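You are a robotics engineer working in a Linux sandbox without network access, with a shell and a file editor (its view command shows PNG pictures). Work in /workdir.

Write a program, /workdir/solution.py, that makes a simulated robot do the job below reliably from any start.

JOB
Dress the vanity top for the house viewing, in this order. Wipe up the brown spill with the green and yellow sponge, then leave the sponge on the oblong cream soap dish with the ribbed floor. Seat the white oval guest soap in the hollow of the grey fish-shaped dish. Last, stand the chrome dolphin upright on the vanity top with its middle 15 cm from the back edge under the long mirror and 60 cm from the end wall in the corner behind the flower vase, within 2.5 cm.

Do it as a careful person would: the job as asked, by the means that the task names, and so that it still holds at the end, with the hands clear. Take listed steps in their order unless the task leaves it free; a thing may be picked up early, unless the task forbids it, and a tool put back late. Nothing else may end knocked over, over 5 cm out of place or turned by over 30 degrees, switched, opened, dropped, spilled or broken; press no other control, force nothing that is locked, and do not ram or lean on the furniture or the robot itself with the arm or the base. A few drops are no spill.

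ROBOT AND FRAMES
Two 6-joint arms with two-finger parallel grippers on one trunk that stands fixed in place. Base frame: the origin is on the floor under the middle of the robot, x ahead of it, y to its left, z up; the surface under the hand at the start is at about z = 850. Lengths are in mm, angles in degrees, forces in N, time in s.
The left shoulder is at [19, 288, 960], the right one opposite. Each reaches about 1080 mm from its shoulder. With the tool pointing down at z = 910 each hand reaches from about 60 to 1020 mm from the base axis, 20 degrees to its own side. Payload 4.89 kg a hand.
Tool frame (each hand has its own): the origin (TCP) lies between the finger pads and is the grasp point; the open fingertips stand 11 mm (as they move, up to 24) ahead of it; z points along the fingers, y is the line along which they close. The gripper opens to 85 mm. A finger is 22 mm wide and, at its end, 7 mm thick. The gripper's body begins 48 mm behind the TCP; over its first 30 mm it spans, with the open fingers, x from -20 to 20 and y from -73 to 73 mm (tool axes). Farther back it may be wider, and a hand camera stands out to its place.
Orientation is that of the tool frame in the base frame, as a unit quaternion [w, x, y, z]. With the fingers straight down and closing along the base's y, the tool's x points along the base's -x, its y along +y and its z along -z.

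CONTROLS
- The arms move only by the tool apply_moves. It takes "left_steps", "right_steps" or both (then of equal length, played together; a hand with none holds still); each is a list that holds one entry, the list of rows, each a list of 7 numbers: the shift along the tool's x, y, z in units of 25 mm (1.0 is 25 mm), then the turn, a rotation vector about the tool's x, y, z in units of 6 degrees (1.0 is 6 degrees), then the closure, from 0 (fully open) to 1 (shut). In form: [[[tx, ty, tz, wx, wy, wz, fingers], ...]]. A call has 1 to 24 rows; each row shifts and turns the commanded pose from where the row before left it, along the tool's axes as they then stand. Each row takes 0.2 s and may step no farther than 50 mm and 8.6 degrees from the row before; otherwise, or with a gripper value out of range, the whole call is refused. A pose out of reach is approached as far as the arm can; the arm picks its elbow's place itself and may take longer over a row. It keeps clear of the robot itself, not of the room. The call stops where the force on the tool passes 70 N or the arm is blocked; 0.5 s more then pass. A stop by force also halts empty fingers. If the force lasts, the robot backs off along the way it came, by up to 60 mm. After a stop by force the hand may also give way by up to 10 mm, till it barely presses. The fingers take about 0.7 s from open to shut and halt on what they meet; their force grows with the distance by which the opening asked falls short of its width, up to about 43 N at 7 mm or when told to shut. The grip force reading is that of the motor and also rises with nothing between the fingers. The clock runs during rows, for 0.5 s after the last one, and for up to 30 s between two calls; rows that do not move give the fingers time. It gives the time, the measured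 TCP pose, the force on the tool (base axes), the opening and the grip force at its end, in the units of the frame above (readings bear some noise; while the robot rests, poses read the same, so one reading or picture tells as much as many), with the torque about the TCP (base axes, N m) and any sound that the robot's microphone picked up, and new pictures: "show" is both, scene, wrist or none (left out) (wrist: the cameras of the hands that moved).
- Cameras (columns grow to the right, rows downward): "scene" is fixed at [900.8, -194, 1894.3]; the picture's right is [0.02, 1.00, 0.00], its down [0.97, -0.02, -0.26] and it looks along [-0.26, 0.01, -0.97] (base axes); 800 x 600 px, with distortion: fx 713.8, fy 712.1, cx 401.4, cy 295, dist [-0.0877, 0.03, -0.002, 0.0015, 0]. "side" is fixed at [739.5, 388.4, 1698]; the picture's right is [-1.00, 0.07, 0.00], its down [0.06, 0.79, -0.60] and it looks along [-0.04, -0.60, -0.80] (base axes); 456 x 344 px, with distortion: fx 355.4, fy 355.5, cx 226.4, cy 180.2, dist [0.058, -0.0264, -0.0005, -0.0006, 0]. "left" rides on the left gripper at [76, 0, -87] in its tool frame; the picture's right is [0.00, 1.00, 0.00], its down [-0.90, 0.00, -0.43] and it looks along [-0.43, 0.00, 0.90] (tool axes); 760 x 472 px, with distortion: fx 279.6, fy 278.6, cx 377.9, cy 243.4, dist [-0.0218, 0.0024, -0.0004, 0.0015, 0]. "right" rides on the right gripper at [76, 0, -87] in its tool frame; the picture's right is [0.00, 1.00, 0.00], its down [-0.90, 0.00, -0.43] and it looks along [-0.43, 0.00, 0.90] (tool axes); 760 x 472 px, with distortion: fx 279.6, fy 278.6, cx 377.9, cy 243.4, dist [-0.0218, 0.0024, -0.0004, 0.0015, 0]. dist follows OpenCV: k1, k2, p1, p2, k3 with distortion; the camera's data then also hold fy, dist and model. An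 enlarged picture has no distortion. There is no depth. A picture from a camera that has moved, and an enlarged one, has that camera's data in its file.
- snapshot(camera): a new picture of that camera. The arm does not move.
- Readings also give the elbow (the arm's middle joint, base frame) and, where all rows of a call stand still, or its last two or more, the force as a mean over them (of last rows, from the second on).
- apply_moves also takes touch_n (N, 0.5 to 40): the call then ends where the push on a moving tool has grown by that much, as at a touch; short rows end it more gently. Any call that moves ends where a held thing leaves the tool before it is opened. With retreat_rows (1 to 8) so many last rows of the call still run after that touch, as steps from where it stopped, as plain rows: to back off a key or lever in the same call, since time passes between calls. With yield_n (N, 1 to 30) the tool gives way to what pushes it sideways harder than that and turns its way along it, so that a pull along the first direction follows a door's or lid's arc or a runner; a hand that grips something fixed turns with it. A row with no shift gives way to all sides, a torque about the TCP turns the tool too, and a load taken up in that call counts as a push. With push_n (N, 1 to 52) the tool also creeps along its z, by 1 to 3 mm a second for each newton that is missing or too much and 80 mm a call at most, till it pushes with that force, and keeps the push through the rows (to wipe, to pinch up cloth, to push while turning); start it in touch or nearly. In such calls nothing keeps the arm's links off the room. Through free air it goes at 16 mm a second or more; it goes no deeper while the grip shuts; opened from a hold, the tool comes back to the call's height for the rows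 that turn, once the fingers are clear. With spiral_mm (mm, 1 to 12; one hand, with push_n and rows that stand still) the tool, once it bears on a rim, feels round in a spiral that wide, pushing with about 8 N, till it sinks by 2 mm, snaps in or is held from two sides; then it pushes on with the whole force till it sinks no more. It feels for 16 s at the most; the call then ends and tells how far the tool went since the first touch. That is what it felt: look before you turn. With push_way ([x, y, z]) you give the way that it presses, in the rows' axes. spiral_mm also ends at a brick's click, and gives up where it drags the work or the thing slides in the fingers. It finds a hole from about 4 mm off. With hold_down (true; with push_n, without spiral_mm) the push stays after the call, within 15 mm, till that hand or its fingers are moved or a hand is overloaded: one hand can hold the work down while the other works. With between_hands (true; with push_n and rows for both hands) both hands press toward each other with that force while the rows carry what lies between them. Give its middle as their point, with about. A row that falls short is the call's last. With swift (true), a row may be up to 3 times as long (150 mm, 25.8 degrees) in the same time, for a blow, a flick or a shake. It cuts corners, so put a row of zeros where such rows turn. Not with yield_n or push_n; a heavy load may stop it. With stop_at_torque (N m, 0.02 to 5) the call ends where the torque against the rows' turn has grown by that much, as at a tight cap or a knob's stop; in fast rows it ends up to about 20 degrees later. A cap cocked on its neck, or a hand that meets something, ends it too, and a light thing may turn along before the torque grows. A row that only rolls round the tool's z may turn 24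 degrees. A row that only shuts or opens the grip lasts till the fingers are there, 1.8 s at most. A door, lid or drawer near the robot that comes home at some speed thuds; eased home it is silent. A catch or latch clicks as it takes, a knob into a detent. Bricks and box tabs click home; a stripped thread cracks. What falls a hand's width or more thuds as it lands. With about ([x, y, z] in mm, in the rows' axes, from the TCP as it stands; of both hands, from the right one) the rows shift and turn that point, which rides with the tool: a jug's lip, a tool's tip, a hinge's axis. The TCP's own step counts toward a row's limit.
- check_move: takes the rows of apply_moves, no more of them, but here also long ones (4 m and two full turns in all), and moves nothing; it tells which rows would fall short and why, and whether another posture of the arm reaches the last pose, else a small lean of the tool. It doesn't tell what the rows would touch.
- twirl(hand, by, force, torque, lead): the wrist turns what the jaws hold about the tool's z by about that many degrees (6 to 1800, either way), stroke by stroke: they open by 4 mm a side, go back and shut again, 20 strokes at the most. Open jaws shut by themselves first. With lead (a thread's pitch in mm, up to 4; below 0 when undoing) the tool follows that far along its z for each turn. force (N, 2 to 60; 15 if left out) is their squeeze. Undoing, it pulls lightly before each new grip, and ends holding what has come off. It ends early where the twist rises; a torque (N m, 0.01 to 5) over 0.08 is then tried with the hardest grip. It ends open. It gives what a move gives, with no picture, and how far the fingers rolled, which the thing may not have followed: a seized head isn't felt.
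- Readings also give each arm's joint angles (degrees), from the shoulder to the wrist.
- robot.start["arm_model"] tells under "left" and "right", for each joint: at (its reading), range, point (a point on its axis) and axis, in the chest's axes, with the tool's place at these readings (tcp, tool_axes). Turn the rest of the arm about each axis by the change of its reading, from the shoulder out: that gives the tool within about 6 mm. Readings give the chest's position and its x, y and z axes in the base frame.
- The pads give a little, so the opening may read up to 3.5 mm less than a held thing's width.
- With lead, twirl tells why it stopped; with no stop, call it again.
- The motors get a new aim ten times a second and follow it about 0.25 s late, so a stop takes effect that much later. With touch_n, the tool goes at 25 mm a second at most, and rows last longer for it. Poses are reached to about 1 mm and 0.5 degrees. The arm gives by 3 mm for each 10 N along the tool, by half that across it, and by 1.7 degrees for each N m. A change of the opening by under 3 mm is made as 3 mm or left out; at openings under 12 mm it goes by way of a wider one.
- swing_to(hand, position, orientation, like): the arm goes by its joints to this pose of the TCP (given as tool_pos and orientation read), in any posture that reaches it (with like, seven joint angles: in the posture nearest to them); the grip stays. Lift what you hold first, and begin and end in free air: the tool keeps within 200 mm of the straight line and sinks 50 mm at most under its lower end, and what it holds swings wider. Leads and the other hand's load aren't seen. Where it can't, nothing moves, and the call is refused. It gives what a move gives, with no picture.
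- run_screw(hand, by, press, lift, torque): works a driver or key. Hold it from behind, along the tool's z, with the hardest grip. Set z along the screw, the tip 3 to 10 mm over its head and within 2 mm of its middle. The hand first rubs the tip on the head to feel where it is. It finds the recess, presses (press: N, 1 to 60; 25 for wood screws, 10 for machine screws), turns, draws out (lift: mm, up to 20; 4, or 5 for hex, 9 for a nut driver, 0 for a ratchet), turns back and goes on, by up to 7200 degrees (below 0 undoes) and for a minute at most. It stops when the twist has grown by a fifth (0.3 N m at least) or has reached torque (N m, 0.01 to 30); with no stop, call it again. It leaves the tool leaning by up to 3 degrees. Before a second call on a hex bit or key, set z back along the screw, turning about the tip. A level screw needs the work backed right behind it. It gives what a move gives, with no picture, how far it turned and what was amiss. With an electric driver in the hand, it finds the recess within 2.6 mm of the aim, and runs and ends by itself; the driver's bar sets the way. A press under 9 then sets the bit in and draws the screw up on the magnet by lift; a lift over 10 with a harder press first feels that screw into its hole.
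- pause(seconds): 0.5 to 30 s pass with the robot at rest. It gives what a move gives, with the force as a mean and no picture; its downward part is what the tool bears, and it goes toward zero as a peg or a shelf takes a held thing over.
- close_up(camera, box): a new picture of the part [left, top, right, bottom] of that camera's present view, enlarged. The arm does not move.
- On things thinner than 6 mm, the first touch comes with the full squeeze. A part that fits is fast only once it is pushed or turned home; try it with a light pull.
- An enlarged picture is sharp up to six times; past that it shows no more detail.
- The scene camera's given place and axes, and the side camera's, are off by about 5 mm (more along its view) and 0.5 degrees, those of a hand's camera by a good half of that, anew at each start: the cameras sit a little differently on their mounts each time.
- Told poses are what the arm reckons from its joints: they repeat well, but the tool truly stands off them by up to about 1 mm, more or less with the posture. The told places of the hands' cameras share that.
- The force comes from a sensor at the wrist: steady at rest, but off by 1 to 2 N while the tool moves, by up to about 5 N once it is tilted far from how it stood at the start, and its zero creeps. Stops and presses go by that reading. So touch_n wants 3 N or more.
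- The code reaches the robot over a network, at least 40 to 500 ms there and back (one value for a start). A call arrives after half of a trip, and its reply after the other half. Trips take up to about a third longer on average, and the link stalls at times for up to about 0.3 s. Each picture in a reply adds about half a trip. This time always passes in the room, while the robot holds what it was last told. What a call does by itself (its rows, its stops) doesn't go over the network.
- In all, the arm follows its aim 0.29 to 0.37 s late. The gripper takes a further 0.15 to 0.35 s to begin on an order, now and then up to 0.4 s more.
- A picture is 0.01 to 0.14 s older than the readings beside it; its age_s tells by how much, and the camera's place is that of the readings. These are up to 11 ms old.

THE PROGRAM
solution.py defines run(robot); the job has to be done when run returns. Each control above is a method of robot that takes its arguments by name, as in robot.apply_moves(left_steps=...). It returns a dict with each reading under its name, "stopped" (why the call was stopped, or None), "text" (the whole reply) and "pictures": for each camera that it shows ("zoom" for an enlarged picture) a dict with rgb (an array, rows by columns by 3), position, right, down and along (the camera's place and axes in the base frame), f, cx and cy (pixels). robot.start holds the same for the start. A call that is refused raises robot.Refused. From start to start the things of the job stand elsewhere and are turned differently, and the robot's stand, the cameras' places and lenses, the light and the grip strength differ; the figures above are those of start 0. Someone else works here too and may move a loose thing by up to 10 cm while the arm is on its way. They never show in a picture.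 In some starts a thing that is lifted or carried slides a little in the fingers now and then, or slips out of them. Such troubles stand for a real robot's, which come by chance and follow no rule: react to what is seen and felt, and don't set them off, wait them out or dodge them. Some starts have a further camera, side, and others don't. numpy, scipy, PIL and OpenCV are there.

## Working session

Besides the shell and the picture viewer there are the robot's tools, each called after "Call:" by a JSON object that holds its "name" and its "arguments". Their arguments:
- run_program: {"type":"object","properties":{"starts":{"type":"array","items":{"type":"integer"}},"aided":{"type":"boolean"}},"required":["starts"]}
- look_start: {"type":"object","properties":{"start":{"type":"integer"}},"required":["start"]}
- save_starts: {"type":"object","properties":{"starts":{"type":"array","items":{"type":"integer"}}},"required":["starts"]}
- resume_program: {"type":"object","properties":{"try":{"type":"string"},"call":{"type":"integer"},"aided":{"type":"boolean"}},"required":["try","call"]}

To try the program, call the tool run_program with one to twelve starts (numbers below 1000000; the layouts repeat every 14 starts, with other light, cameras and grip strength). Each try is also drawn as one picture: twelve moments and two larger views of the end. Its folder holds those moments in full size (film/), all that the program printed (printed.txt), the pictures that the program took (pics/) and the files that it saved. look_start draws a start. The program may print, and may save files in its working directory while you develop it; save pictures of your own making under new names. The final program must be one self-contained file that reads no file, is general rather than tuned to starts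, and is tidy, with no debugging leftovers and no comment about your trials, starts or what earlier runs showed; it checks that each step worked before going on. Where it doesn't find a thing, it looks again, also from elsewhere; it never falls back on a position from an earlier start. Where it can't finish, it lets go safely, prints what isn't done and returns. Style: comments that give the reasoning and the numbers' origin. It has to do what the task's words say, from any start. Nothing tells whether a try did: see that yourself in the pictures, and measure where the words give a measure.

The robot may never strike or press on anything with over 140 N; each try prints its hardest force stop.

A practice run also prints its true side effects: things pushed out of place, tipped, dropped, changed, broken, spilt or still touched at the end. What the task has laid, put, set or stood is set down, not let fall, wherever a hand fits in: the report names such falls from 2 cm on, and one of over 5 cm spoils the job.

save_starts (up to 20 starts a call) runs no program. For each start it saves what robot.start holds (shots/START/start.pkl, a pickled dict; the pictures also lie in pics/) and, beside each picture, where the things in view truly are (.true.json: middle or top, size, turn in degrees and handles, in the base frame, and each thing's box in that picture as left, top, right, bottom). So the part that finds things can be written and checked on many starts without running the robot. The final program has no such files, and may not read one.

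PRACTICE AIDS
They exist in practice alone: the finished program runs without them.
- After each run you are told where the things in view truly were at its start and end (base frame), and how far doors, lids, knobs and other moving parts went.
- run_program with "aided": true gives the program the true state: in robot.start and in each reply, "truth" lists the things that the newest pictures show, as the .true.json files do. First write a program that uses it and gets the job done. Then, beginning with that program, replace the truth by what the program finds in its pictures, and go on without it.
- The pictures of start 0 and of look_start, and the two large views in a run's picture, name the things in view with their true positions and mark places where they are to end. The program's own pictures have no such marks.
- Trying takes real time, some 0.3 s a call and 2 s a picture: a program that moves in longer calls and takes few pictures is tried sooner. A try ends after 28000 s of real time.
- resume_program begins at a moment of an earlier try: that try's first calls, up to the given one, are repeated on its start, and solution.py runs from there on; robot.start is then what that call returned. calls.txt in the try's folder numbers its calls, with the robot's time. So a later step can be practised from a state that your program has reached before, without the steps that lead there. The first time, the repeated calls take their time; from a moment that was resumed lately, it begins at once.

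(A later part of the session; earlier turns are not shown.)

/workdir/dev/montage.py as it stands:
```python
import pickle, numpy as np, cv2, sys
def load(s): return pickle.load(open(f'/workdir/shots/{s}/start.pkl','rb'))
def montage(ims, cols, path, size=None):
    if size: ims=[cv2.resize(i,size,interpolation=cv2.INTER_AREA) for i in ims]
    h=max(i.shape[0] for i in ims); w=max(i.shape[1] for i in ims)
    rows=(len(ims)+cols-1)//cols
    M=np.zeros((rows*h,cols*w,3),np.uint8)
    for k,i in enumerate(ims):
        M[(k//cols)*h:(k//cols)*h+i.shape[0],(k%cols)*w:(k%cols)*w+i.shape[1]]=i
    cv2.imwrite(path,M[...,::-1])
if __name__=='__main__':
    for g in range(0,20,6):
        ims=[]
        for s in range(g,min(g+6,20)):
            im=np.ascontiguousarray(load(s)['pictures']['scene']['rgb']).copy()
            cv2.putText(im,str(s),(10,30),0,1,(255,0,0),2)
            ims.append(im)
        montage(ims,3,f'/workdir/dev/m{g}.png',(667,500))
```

View /workdir/dev/m0.png

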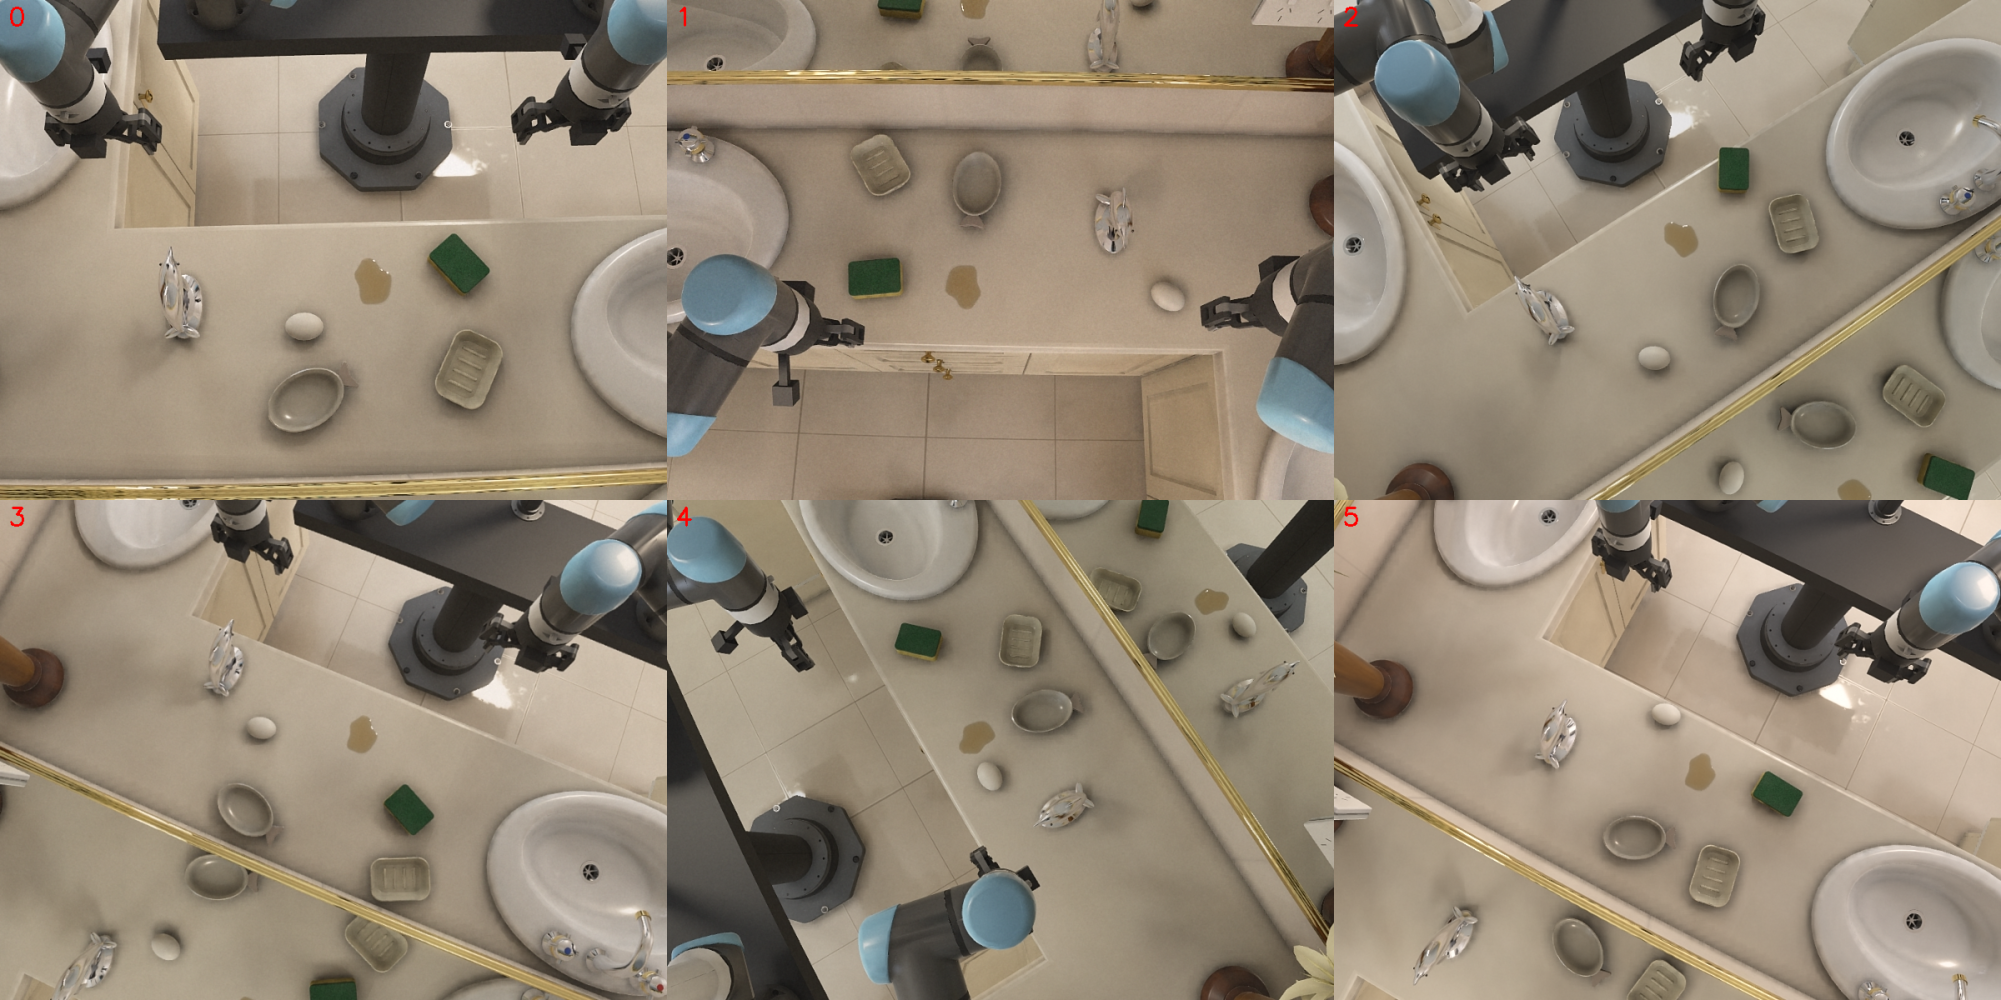

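View /workdir/dev/m6.png

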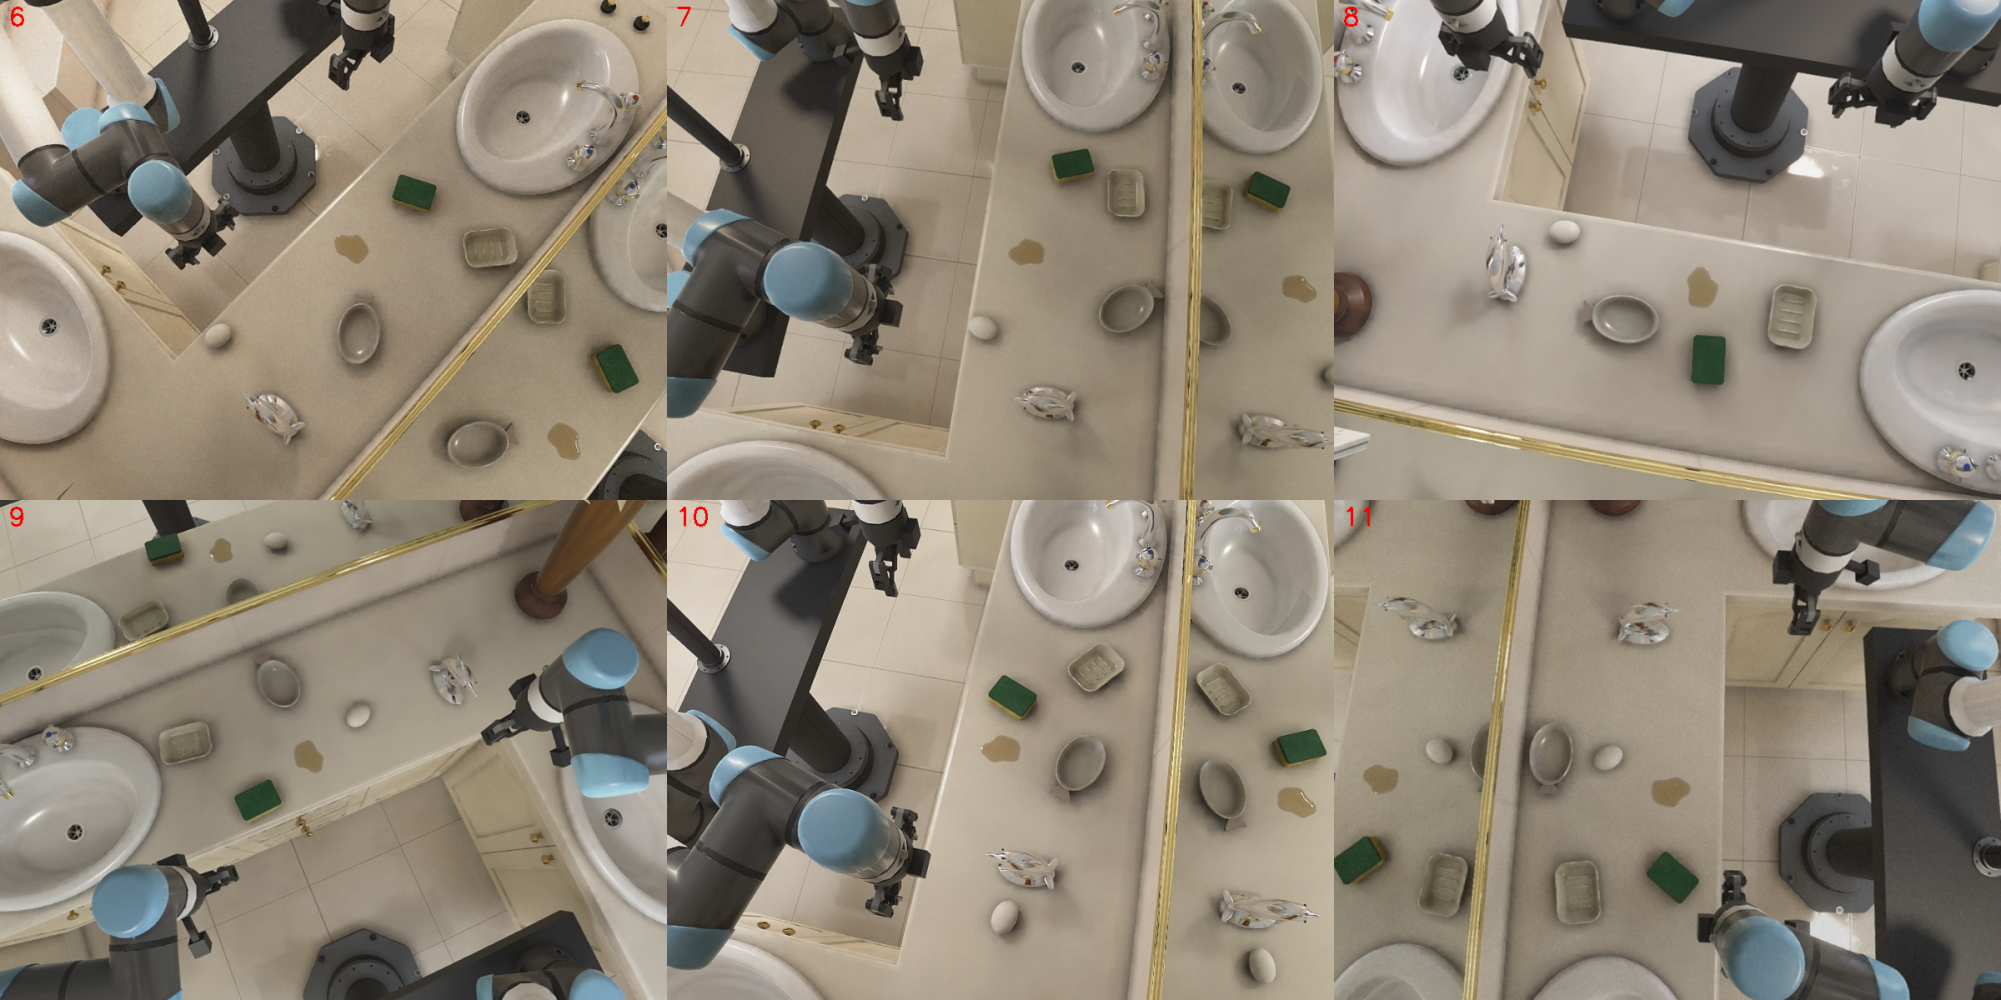

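View /workdir/dev/m12.png

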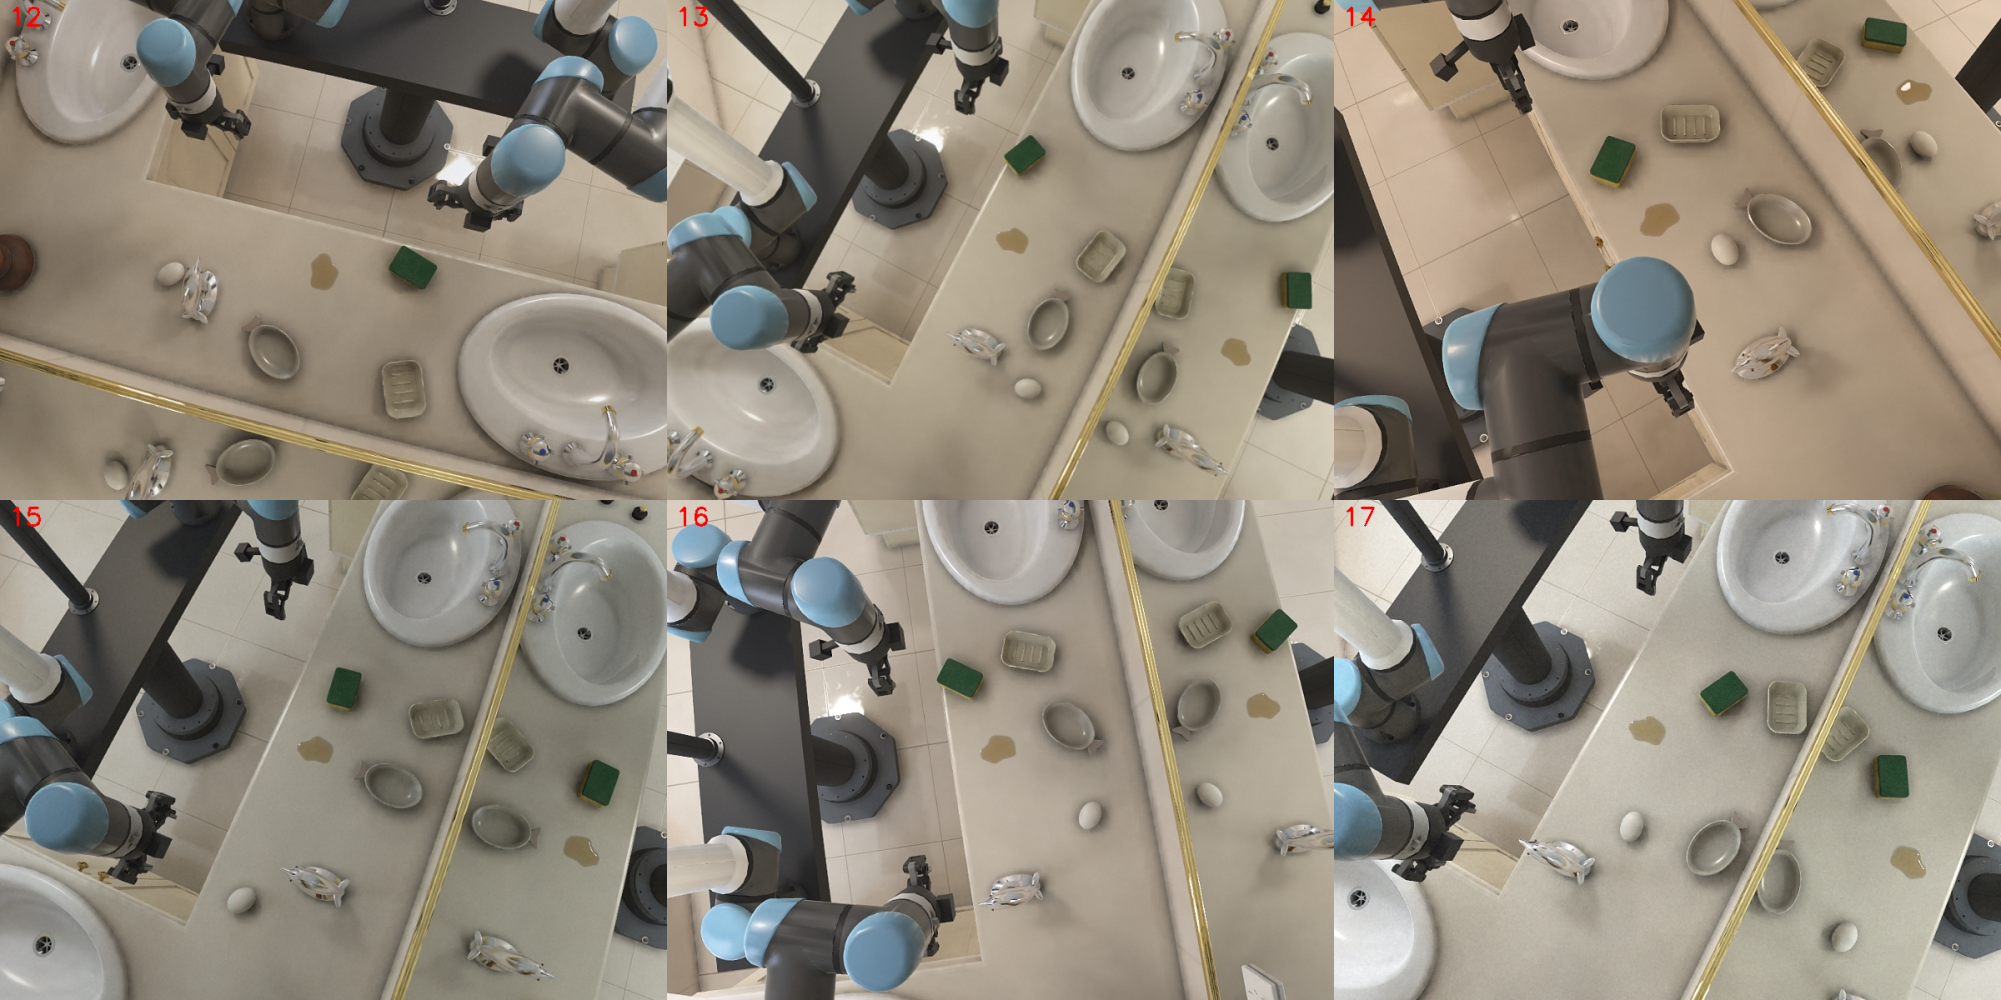

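```bash
cd /workdir && python3 -c "
import json,pickle
for s in range(20):
    t=json.load(open(f'shots/{s}/pics/000_scene.true.json'))
    d=pickle.load(open(f'shots/{s}/start.pkl','rb'))
    print(s, d['left_tool_pos'], d['right_tool_pos'], d['pictures']['scene']['position'], d['pictures']['scene']['along'], d['pictures']['scene']['f'],d['pictures']['scene']['rgb'].shape, d['chest position'])
    print('   ',' | '.join(f\"{x['name']} {[int(v) for v in x.get('centre',x.get('top'))]} {x.get('yaw')} {x.get('size')}\" for x in t['things']))
"
```

```text
0 [545.4, 128.4, 1120.5] [541.0, -497.9, 1107.3] [ 900.8 -194.  1894.3] [-0.2554  0.0056 -0.9668] 713.8 (600, 800, 3) [0.1, 0.2, 960.1]
    sponge [675, 30, 866] None None | soap dish [858, 34, 862] -28.0 [125.0, 90.0, 24.0] | guest soap [777, -244, 867] 88.0 [64.0, 46.0, 33.0] | spa dish [901, -243, 854] 117.0 [71.0, 49.0] | chrome dolphin [723, -455, 918] -180.0 [139.0, 64.0, 136.0] | vanity top [780, -200, 850] -180.0 [340.0, 660.0]
1 [560.5, 11.9, 1086.7] [578.7, -559.8, 1160.7] [ 436.7 -244.3 1874.7] [ 0.3044  0.0089 -0.9525] 678.2 (600, 800, 3) [0.1, 0.0, 960.1]
    sponge [706, -10, 866] None None | soap dish [936, 0, 862] 32.0 [125.0, 90.0, 24.0] | guest soap [680, -546, 867] 56.0 [64.0, 46.0, 33.0] | spa dish [896, -191, 854] 176.0 [71.0, 49.0] | chrome dolphin [810, -450, 918] 180.0 [139.0, 64.0, 136.0] | vanity top [780, -250, 850] 180.0 [340.0, 660.0] | fish soap dish [885, -191, 865] 176.0 [158.0, 89.0, 29.0]
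2 [469.5, 65.5, 1138.1] [449.1, -335.6, 1163.3] [ 807.7 -255.3 1898.1] [-0.1545  0.0998 -0.9829] 592.8 (600, 800, 3) [-0.1, 0.1, 960.0]
    sponge [586, 56, 866] None None | soap dish [756, 96, 862] -19.0 [125.0, 90.0, 24.0] | guest soap [831, -307, 867] 53.0 [64.0, 46.0, 33.0] | spa dish [817, -95, 854] -49.0 [71.0, 49.0] | chrome dolphin [624, -444, 918] -180.0 [139.0, 64.0, 136.0] | vanity top [730, -200, 850] -180.0 [340.0, 660.0]
3 [473.9, 20.2, 1126.7] [455.5, -476.1, 1072.1] [ 847.4 -162.  1910.9] [-0.1455 -0.0599 -0.9875] 583.0 (600, 800, 3) [0.0, 0.0, 959.9]
    sponge [764, -19, 866] None None | soap dish [906, 18, 862] -66.0 [125.0, 90.0, 24.0] | guest soap [721, -380, 867] -79.0 [64.0, 46.0, 33.0] | spa dish [897, -339, 854] 73.0 [71.0, 49.0] | chrome dolphin [616, -507, 918] -180.0 [139.0, 64.0, 136.0] | vanity top [730, -250, 850] -180.0 [340.0, 660.0]
4 [545.9, 127.5, 1114.2] [639.3, -411.8, 1087.9] [ 682.8 -358.  1886.1] [ 0.1078  0.1781 -0.9781] 586.2 (600, 800, 3) [0.0, -0.2, 960.1]
    sponge [749, 134, 866] None None | soap dish [947, 15, 862] -128.0 [125.0, 90.0, 24.0] | guest soap [730, -213, 867] 91.0 [64.0, 46.0, 33.0] | spa dish [900, -150, 854] -17.0 [71.0, 49.0] | chrome dolphin [816, -352, 918] -180.0 [139.0, 64.0, 136.0] | vanity top [830, -200, 850] -180.0 [340.0, 660.0] | fish soap dish [910, -153, 865] -17.0 [158.0, 89.0, 29.0]
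5 [472.0, 46.6, 1120.5] [498.1, -403.1, 1087.2] [ 847.1 -154.2 1923.9] [-0.1138 -0.0587 -0.9918] 575.5 (600, 800, 3) [-0.1, -0.1, 960.1]
    sponge [716, 49, 866] None None | soap dish [936, 6, 862] 10.0 [125.0, 90.0, 24.0] | guest soap [668, -249, 867] -77.0 [64.0, 46.0, 33.0] | spa dish [942, -185, 854] 117.0 [71.0, 49.0] | chrome dolphin [818, -436, 918] -180.0 [139.0, 64.0, 136.0] | vanity top [830, -200, 850] -180.0 [340.0, 660.0]
6 [473.4, 29.1, 1174.6] [482.4, -390.7, 1082.3] [ 800.7 -388.1 1938.8] [-0.1564  0.1672 -0.9734] 571.4 (600, 800, 3) [-0.0, 0.1, 959.9]
    sponge [669, 26, 866] None None | soap dish [889, 47, 862] -131.0 [125.0, 90.0, 24.0] | guest soap [572, -532, 867] -105.0 [64.0, 46.0, 33.0] | spa dish [799, -310, 854] 124.0 [71.0, 49.0] | chrome dolphin [779, -563, 918] 180.0 [139.0, 64.0, 136.0] | vanity top [730, -250, 850] 180.0 [340.0, 660.0] | fish soap dish [793, -301, 865] 124.0 [158.0, 89.0, 29.0]
7 [473.9, 14.8, 1156.7] [531.0, -405.1, 1164.1] [ 748.8 -472.5 1872.7] [-0.0426  0.2933 -0.9551] 541.8 (600, 800, 3) [-0.1, 0.3, 960.0]
    sponge [830, 63, 866] None None | soap dish [966, 7, 862] 94.0 [125.0, 90.0, 24.0] | guest soap [673, -363, 867] -15.0 [64.0, 46.0, 33.0] | spa dish [985, -277, 854] 40.0 [71.0, 49.0] | chrome dolphin [823, -502, 918] -180.0 [139.0, 64.0, 136.0] | vanity top [830, -250, 850] -180.0 [340.0, 660.0]
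8 [467.3, 78.6, 1163.4] [483.4, -505.3, 1167.3] [ 865.3 -174.9 1926.4] [-0.1707 -0.0285 -0.9849] 622.3 (600, 800, 3) [0.0, -0.0, 960.1]
    sponge [890, -87, 866] None None | soap dish [778, 67, 862] 179.0 [125.0, 90.0, 24.0] | guest soap [682, -422, 867] 101.0 [64.0, 46.0, 33.0] | spa dish [839, -264, 854] -90.0 [71.0, 49.0] | chrome dolphin [773, -520, 918] 180.0 [139.0, 64.0, 136.0] | vanity top [830, -200, 850] 180.0 [340.0, 660.0]
9 [541.1, 146.8, 1109.2] [578.9, -458.3, 1146.2] [ 481.5  -70.3 1888.7] [ 0.2554 -0.1075 -0.9608] 537.5 (600, 800, 3) [-0.1, 0.0, 960.1]
    sponge [693, 25, 866] None None | soap dish [891, 139, 862] 81.0 [125.0, 90.0, 24.0] | guest soap [793, -271, 867] -67.0 [64.0, 46.0, 33.0] | spa dish [944, -123, 854] 8.0 [71.0, 49.0] | chrome dolphin [771, -515, 918] -180.0 [139.0, 64.0, 136.0] | vanity top [830, -200, 850] -180.0 [340.0, 660.0]
10 [467.5, 79.5, 1144.4] [613.3, -431.4, 1130.5] [ 778.6 -490.7 1864.5] [-0.0644  0.3412 -0.9378] 586.5 (600, 800, 3) [-0.0, 0.0, 959.9]
    sponge [700, 0, 866] None None | soap dish [876, 112, 862] -130.0 [125.0, 90.0, 24.0] | guest soap [773, -467, 867] -107.0 [64.0, 46.0, 33.0] | spa dish [872, -128, 854] -113.0 [71.0, 49.0] | chrome dolphin [787, -368, 918] -180.0 [139.0, 64.0, 136.0] | vanity top [780, -200, 850] -180.0 [340.0, 660.0]
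11 [551.4, 99.8, 1113.8] [457.9, -400.2, 1175.0] [ 648.2   -4.4 1885.9] [ 0.0079 -0.204  -0.9789] 576.8 (600, 800, 3) [0.0, -0.2, 960.1]
    sponge [637, 58, 866] None None | soap dish [831, 97, 862] 98.0 [125.0, 90.0, 24.0] | guest soap [785, -187, 867] 33.0 [64.0, 46.0, 33.0] | spa dish [908, -190, 854] 90.0 [71.0, 49.0] | chrome dolphin [710, -488, 918] 180.0 [139.0, 64.0, 136.0] | vanity top [730, -200, 850] 180.0 [340.0, 660.0]
12 [550.7, 104.3, 1131.5] [496.6, -377.7, 1081.5] [ 774.   -71.7 1939.3] [-0.1301 -0.032  -0.991 ] 562.8 (600, 800, 3) [-0.1, 0.0, 960.1]
    sponge [641, 73, 866] None None | soap dish [909, 115, 862] -160.0 [125.0, 90.0, 24.0] | guest soap [789, -460, 867] -44.0 [64.0, 46.0, 33.0] | spa dish [899, -183, 854] -125.0 [71.0, 49.0] | chrome dolphin [807, -377, 918] 180.0 [139.0, 64.0, 136.0] | vanity top [780, -200, 850] 180.0 [340.0, 660.0]
13 [467.8, 80.9, 1151.7] [431.6, -422.5, 1165.4] [ 682.4 -259.5 1929.3] [-0.0493  0.0988 -0.9939] 502.7 (600, 800, 3) [-0.1, 0.0, 960.0]
    sponge [576, 92, 866] None None | soap dish [868, -59, 862] 77.0 [125.0, 90.0, 24.0] | guest soap [849, -438, 867] -157.0 [64.0, 46.0, 33.0] | spa dish [822, -272, 854] 90.0 [71.0, 49.0] | chrome dolphin [681, -395, 918] -180.0 [139.0, 64.0, 136.0] | vanity top [730, -200, 850] -180.0 [340.0, 660.0]
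14 [552.3, 92.9, 1125.2] [544.4, -407.5, 1177.3] [ 514.8 -502.1 1848.2] [ 0.1653  0.3017 -0.9389] 647.9 (600, 800, 3) [-0.0, 0.1, 959.9]
    sponge [675, 30, 866] None None | soap dish [858, 34, 862] -28.0 [125.0, 90.0, 24.0] | guest soap [777, -244, 867] 88.0 [64.0, 46.0, 33.0] | spa dish [901, -243, 854] 117.0 [71.0, 49.0] | chrome dolphin [723, -455, 918] -180.0 [139.0, 64.0, 136.0] | vanity top [780, -200, 850] -180.0 [340.0, 660.0]
15 [558.3, 49.8, 1087.8] [550.9, -483.3, 1123.0] [ 855.  -433.7 1894.9] [-0.1043  0.2612 -0.9596] 553.7 (600, 800, 3) [0.1, -0.0, 960.0]
    sponge [706, -10, 866] None None | soap dish [936, 0, 862] 32.0 [125.0, 90.0, 24.0] | guest soap [680, -546, 867] 56.0 [64.0, 46.0, 33.0] | spa dish [896, -191, 854] 176.0 [71.0, 49.0] | chrome dolphin [810, -450, 918] -180.0 [139.0, 64.0, 136.0] | vanity top [780, -250, 850] -180.0 [340.0, 660.0]
16 [472.8, 36.3, 1128.2] [494.8, -381.9, 1152.2] [ 647.1 -248.5 1917.9] [ 0.0187  0.1198 -0.9926] 547.9 (600, 800, 3) [0.2, -0.2, 960.0]
    sponge [586, 56, 866] None None | soap dish [756, 96, 862] -20.0 [125.0, 90.0, 24.0] | guest soap [831, -307, 867] 53.0 [64.0, 46.0, 33.0] | spa dish [817, -95, 854] -49.0 [71.0, 49.0] | chrome dolphin [624, -444, 918] 180.0 [139.0, 64.0, 136.0] | vanity top [730, -200, 850] 180.0 [340.0, 660.0]
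17 [555.2, 76.2, 1077.1] [506.3, -525.8, 1165.1] [ 810.7 -389.8 1908.2] [-0.1042  0.1977 -0.9747] 574.0 (600, 800, 3) [-0.0, -0.0, 959.9]
    sponge [764, -19, 866] None None | soap dish [906, 18, 862] -66.0 [125.0, 90.0, 24.0] | guest soap [721, -380, 867] -80.0 [64.0, 46.0, 33.0] | spa dish [897, -339, 854] 73.0 [71.0, 49.0] | chrome dolphin [616, -507, 918] 180.0 [139.0, 64.0, 136.0] | vanity top [730, -250, 850] 180.0 [340.0, 660.0]
18 [545.1, 128.3, 1101.6] [610.2, -461.9, 1126.4] [ 841.1 -151.2 1904. ] [-0.0908 -0.0302 -0.9954] 644.7 (600, 800, 3) [-0.1, -0.0, 960.1]
    sponge [749, 134, 866] None None | soap dish [947, 15, 862] -128.0 [125.0, 90.0, 24.0] | guest soap [730, -213, 867] 91.0 [64.0, 46.0, 33.0] | spa dish [900, -150, 854] -17.0 [71.0, 49.0] | chrome dolphin [816, -352, 918] -180.0 [139.0, 64.0, 136.0] | vanity top [830, -200, 850] -180.0 [340.0, 660.0]
19 [555.2, 76.1, 1105.5] [578.3, -487.6, 1143.6] [ 683.  -298.1 1928.8] [ 0.0343  0.109  -0.9935] 656.6 (600, 800, 3) [0.0, -0.1, 960.0]
    sponge [716, 49, 866] None None | soap dish [936, 6, 862] 10.0 [125.0, 90.0, 24.0] | guest soap [668, -249, 867] -77.0 [64.0, 46.0, 33.0] | spa dish [942, -185, 854] 117.0 [71.0, 49.0] | chrome dolphin [818, -436, 918] -180.0 [139.0, 64.0, 136.0] | vanity top [830, -200, 850] -180.0 [340.0, 660.0]
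```

```bash
cd /workdir && cat > dev/m2.py <<'EOF'
from montage import *
for cam in ['right','left','side']:
    ims=[]
    for s in range(1,10):
        d=load(s)
        p=d['pictures'][cam]
        print(s,cam,p['position'],p['along'],p['f'],p['rgb'].shape,p['cx'],p['cy'],p.get('dist'),p.get('model'))
        im=np.ascontiguousarray(p['rgb']).copy()
        cv2.putText(im,str(s),(10,30),0,1,(255,0,0),2)
        ims.append(im)
    montage(ims,3,f'/workdir/dev/m_{cam}.png',(667,414) if cam!='side' else None)
EOF
cd dev && python3 m2.py
```

```text
1 right [ 501.4 -560.3 1247.3] [ 4.323e-01 -9.000e-04 -9.017e-01] 279.6 (472, 760, 3) 377.9 243.4 [-0.0218  0.0024 -0.0004  0.0015  0.    ] radial
2 right [ 373.6 -334.8 1250.1] [ 0.4313  0.0027 -0.9023] 279.6 (472, 760, 3) 377.9 243.4 [-0.0218  0.0024 -0.0004  0.0015  0.    ] radial
3 right [ 379.3 -477.5 1158.9] [ 0.4315  0.0011 -0.9021] 279.6 (472, 760, 3) 377.9 243.4 [-0.0218  0.0024 -0.0004  0.0015  0.    ] radial
4 right [ 563.2 -410.3 1174.8] [ 0.4294  0.0018 -0.9031] 279.6 (472, 760, 3) 377.9 243.4 [-0.0218  0.0024 -0.0004  0.0015  0.    ] radial
5 right [ 423.  -402.  1173.8] [ 4.297e-01 -8.000e-04 -9.030e-01] 279.6 (472, 760, 3) 377.9 243.4 [-0.0218  0.0024 -0.0004  0.0015  0.    ] radial
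6 right [ 404.8 -390.5 1169. ] [ 4.309e-01 -7.000e-04 -9.023e-01] 279.6 (472, 760, 3) 377.9 243.4 [-0.0218  0.0024 -0.0004  0.0015  0.    ] radial
7 right [ 455.5 -404.1 1251. ] [ 4.298e-01  6.000e-04 -9.029e-01] 279.6 (472, 760, 3) 377.9 243.4 [-0.0218  0.0024 -0.0004  0.0015  0.    ] radial
8 right [ 407.8 -504.2 1254. ] [ 0.4322 -0.0012 -0.9018] 279.6 (472, 760, 3) 377.9 243.4 [-0.0218  0.0024 -0.0004  0.0015  0.    ] radial
9 right [ 503.  -457.3 1233. ] [ 0.4336 -0.0041 -0.9011] 279.6 (472, 760, 3) 377.9 243.4 [-0.0218  0.0024 -0.0004  0.0015  0.    ] radial
1 left [ 484.6   10.8 1173.8] [ 4.314e-01 -8.000e-04 -9.022e-01] 279.6 (472, 760, 3) 377.9 243.4 [-0.0218  0.0024 -0.0004  0.0015  0.    ] radial
2 left [ 392.5   66.5 1225.1] [ 4.303e-01  5.000e-04 -9.027e-01] 279.6 (472, 760, 3) 377.9 243.4 [-0.0218  0.0024 -0.0004  0.0015  0.    ] radial
3 left [ 399.1   20.5 1213.4] [ 0.4315 -0.0017 -0.9021] 279.6 (472, 760, 3) 377.9 243.4 [-0.0218  0.0024 -0.0004  0.0015  0.    ] radial
4 left [ 468.3  128.  1201.2] [ 4.313e-01  8.000e-04 -9.022e-01] 279.6 (472, 760, 3) 377.9 243.4 [-0.0218  0.0024 -0.0004  0.0015  0.    ] radial
5 left [ 395.    48.1 1207.8] [ 4.297e-01 -6.000e-04 -9.030e-01] 279.6 (472, 760, 3) 377.9 243.4 [-0.0218  0.0024 -0.0004  0.0015  0.    ] radial
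6 left [ 396.7   27.8 1261.7] [ 0.4308  0.     -0.9025] 279.6 (472, 760, 3) 377.9 243.4 [-0.0218  0.0024 -0.0004  0.0015  0.    ] radial
7 left [ 397.    15.6 1243.4] [ 4.304e-01 -4.000e-04 -9.026e-01] 279.6 (472, 760, 3) 377.9 243.4 [-0.0218  0.0024 -0.0004  0.0015  0.    ] radial
8 left [ 390.1   79.8 1250.5] [ 4.300e-01 -8.000e-04 -9.028e-01] 279.6 (472, 760, 3) 377.9 243.4 [-0.0218  0.0024 -0.0004  0.0015  0.    ] radial
9 left [ 463.8  147.5 1196.1] [ 4.331e-01  3.000e-04 -9.013e-01] 279.6 (472, 760, 3) 377.9 243.4 [-0.0218  0.0024 -0.0004  0.0015  0.    ] radial
1 side [ 667.2  415.1 1624.1] [ 0.0996 -0.7042 -0.7029] 384.0 (344, 456, 3) 226.4 180.2 [ 0.058  -0.0264 -0.0005 -0.0006  0.    ] radial
2 side [ 692.5  514.7 1581.9] [-0.1583 -0.6941 -0.7022] 354.0 (344, 456, 3) 226.4 180.2 [ 0.058  -0.0264 -0.0005 -0.0006  0.    ] radial
3 side [ 295.2 -876.1 2031.8] [ 0.2844  0.4738 -0.8334] 472.7 (344, 456, 3) 226.4 180.2 [ 0.058  -0.0264 -0.0005 -0.0006  0.    ] radial
4 side [ 775.9  509.  1591.2] [-0.0953 -0.7046 -0.7031] 353.7 (344, 456, 3) 226.4 180.2 [ 0.058  -0.0264 -0.0005 -0.0006  0.    ] radial
5 side [ 494.8 -850.6 1624.1] [ 0.2484  0.6552 -0.7135] 387.1 (344, 456, 3) 226.4 180.2 [ 0.058  -0.0264 -0.0005 -0.0006  0.    ] radial
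6 side [ 741.8  864.6 1698.1] [-0.0617 -0.8218 -0.5664] 472.7 (344, 456, 3) 226.4 180.2 [ 0.058  -0.0264 -0.0005 -0.0006  0.    ] radial
7 side [ 667.7  375.  1671.6] [ 0.0715 -0.6519 -0.7549] 363.3 (344, 456, 3) 226.4 180.2 [ 0.058  -0.0264 -0.0005 -0.0006  0.    ] radial
8 side [ 744.9  552.6 1529.4] [-0.0611 -0.7723 -0.6323] 375.1 (344, 456, 3) 226.4 180.2 [ 0.058  -0.0264 -0.0005 -0.0006  0.    ] radial
9 side [ 706.3  513.1 1617.5] [-0.0179 -0.6934 -0.7204] 338.3 (344, 456, 3) 226.4 180.2 [ 0.058  -0.0264 -0.0005 -0.0006  0.    ] radial
```

Call:
{"name": "look_start", "arguments": {"start": 9}}

```text
clock: 0.0
left_tool_pos: [541.1, 146.8, 1109.2]
left_orientation: [0.001, 0.0, 1.0, 0.001]
left_contact_force: [0.0, 0.0, 0.0]
left_ft_torque: [0.0, 0.0, 0.0]
left_finger_gap: 85.2
left_finger_force: 0.0
left_joint angles: [15.6, 6.2, 0.0, 88.4, 94.7, 90.1, 15.6]
left_elbow: [102.0, 401.0, 1382.9]
right_tool_pos: [578.9, -458.3, 1146.2]
right_orientation: [0.001, -0.002, 1.0, -0.003]
right_contact_force: [0.0, 0.0, 0.0]
right_ft_torque: [0.0, 0.0, 0.0]
right_finger_gap: 85.2
right_finger_force: 0.1
right_joint angles: [-19.0, 1.3, 0.0, 88.2, 89.8, 90.3, -19.2]
right_elbow: [72.0, -417.2, 1385.0]
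chest position: [-0.1, 0.0, 960.1]
chest axes: [[1.0, 0.0, 0.0], [0.0, 1.0, 0.0], [0.0, 0.0, 1.0]]
pictures: runs/002_start9/pics/000_scene.png, runs/002_start9/pics/000_right.png, runs/002_start9/pics/000_left.png, runs/002_start9/pics/000_side.png
```

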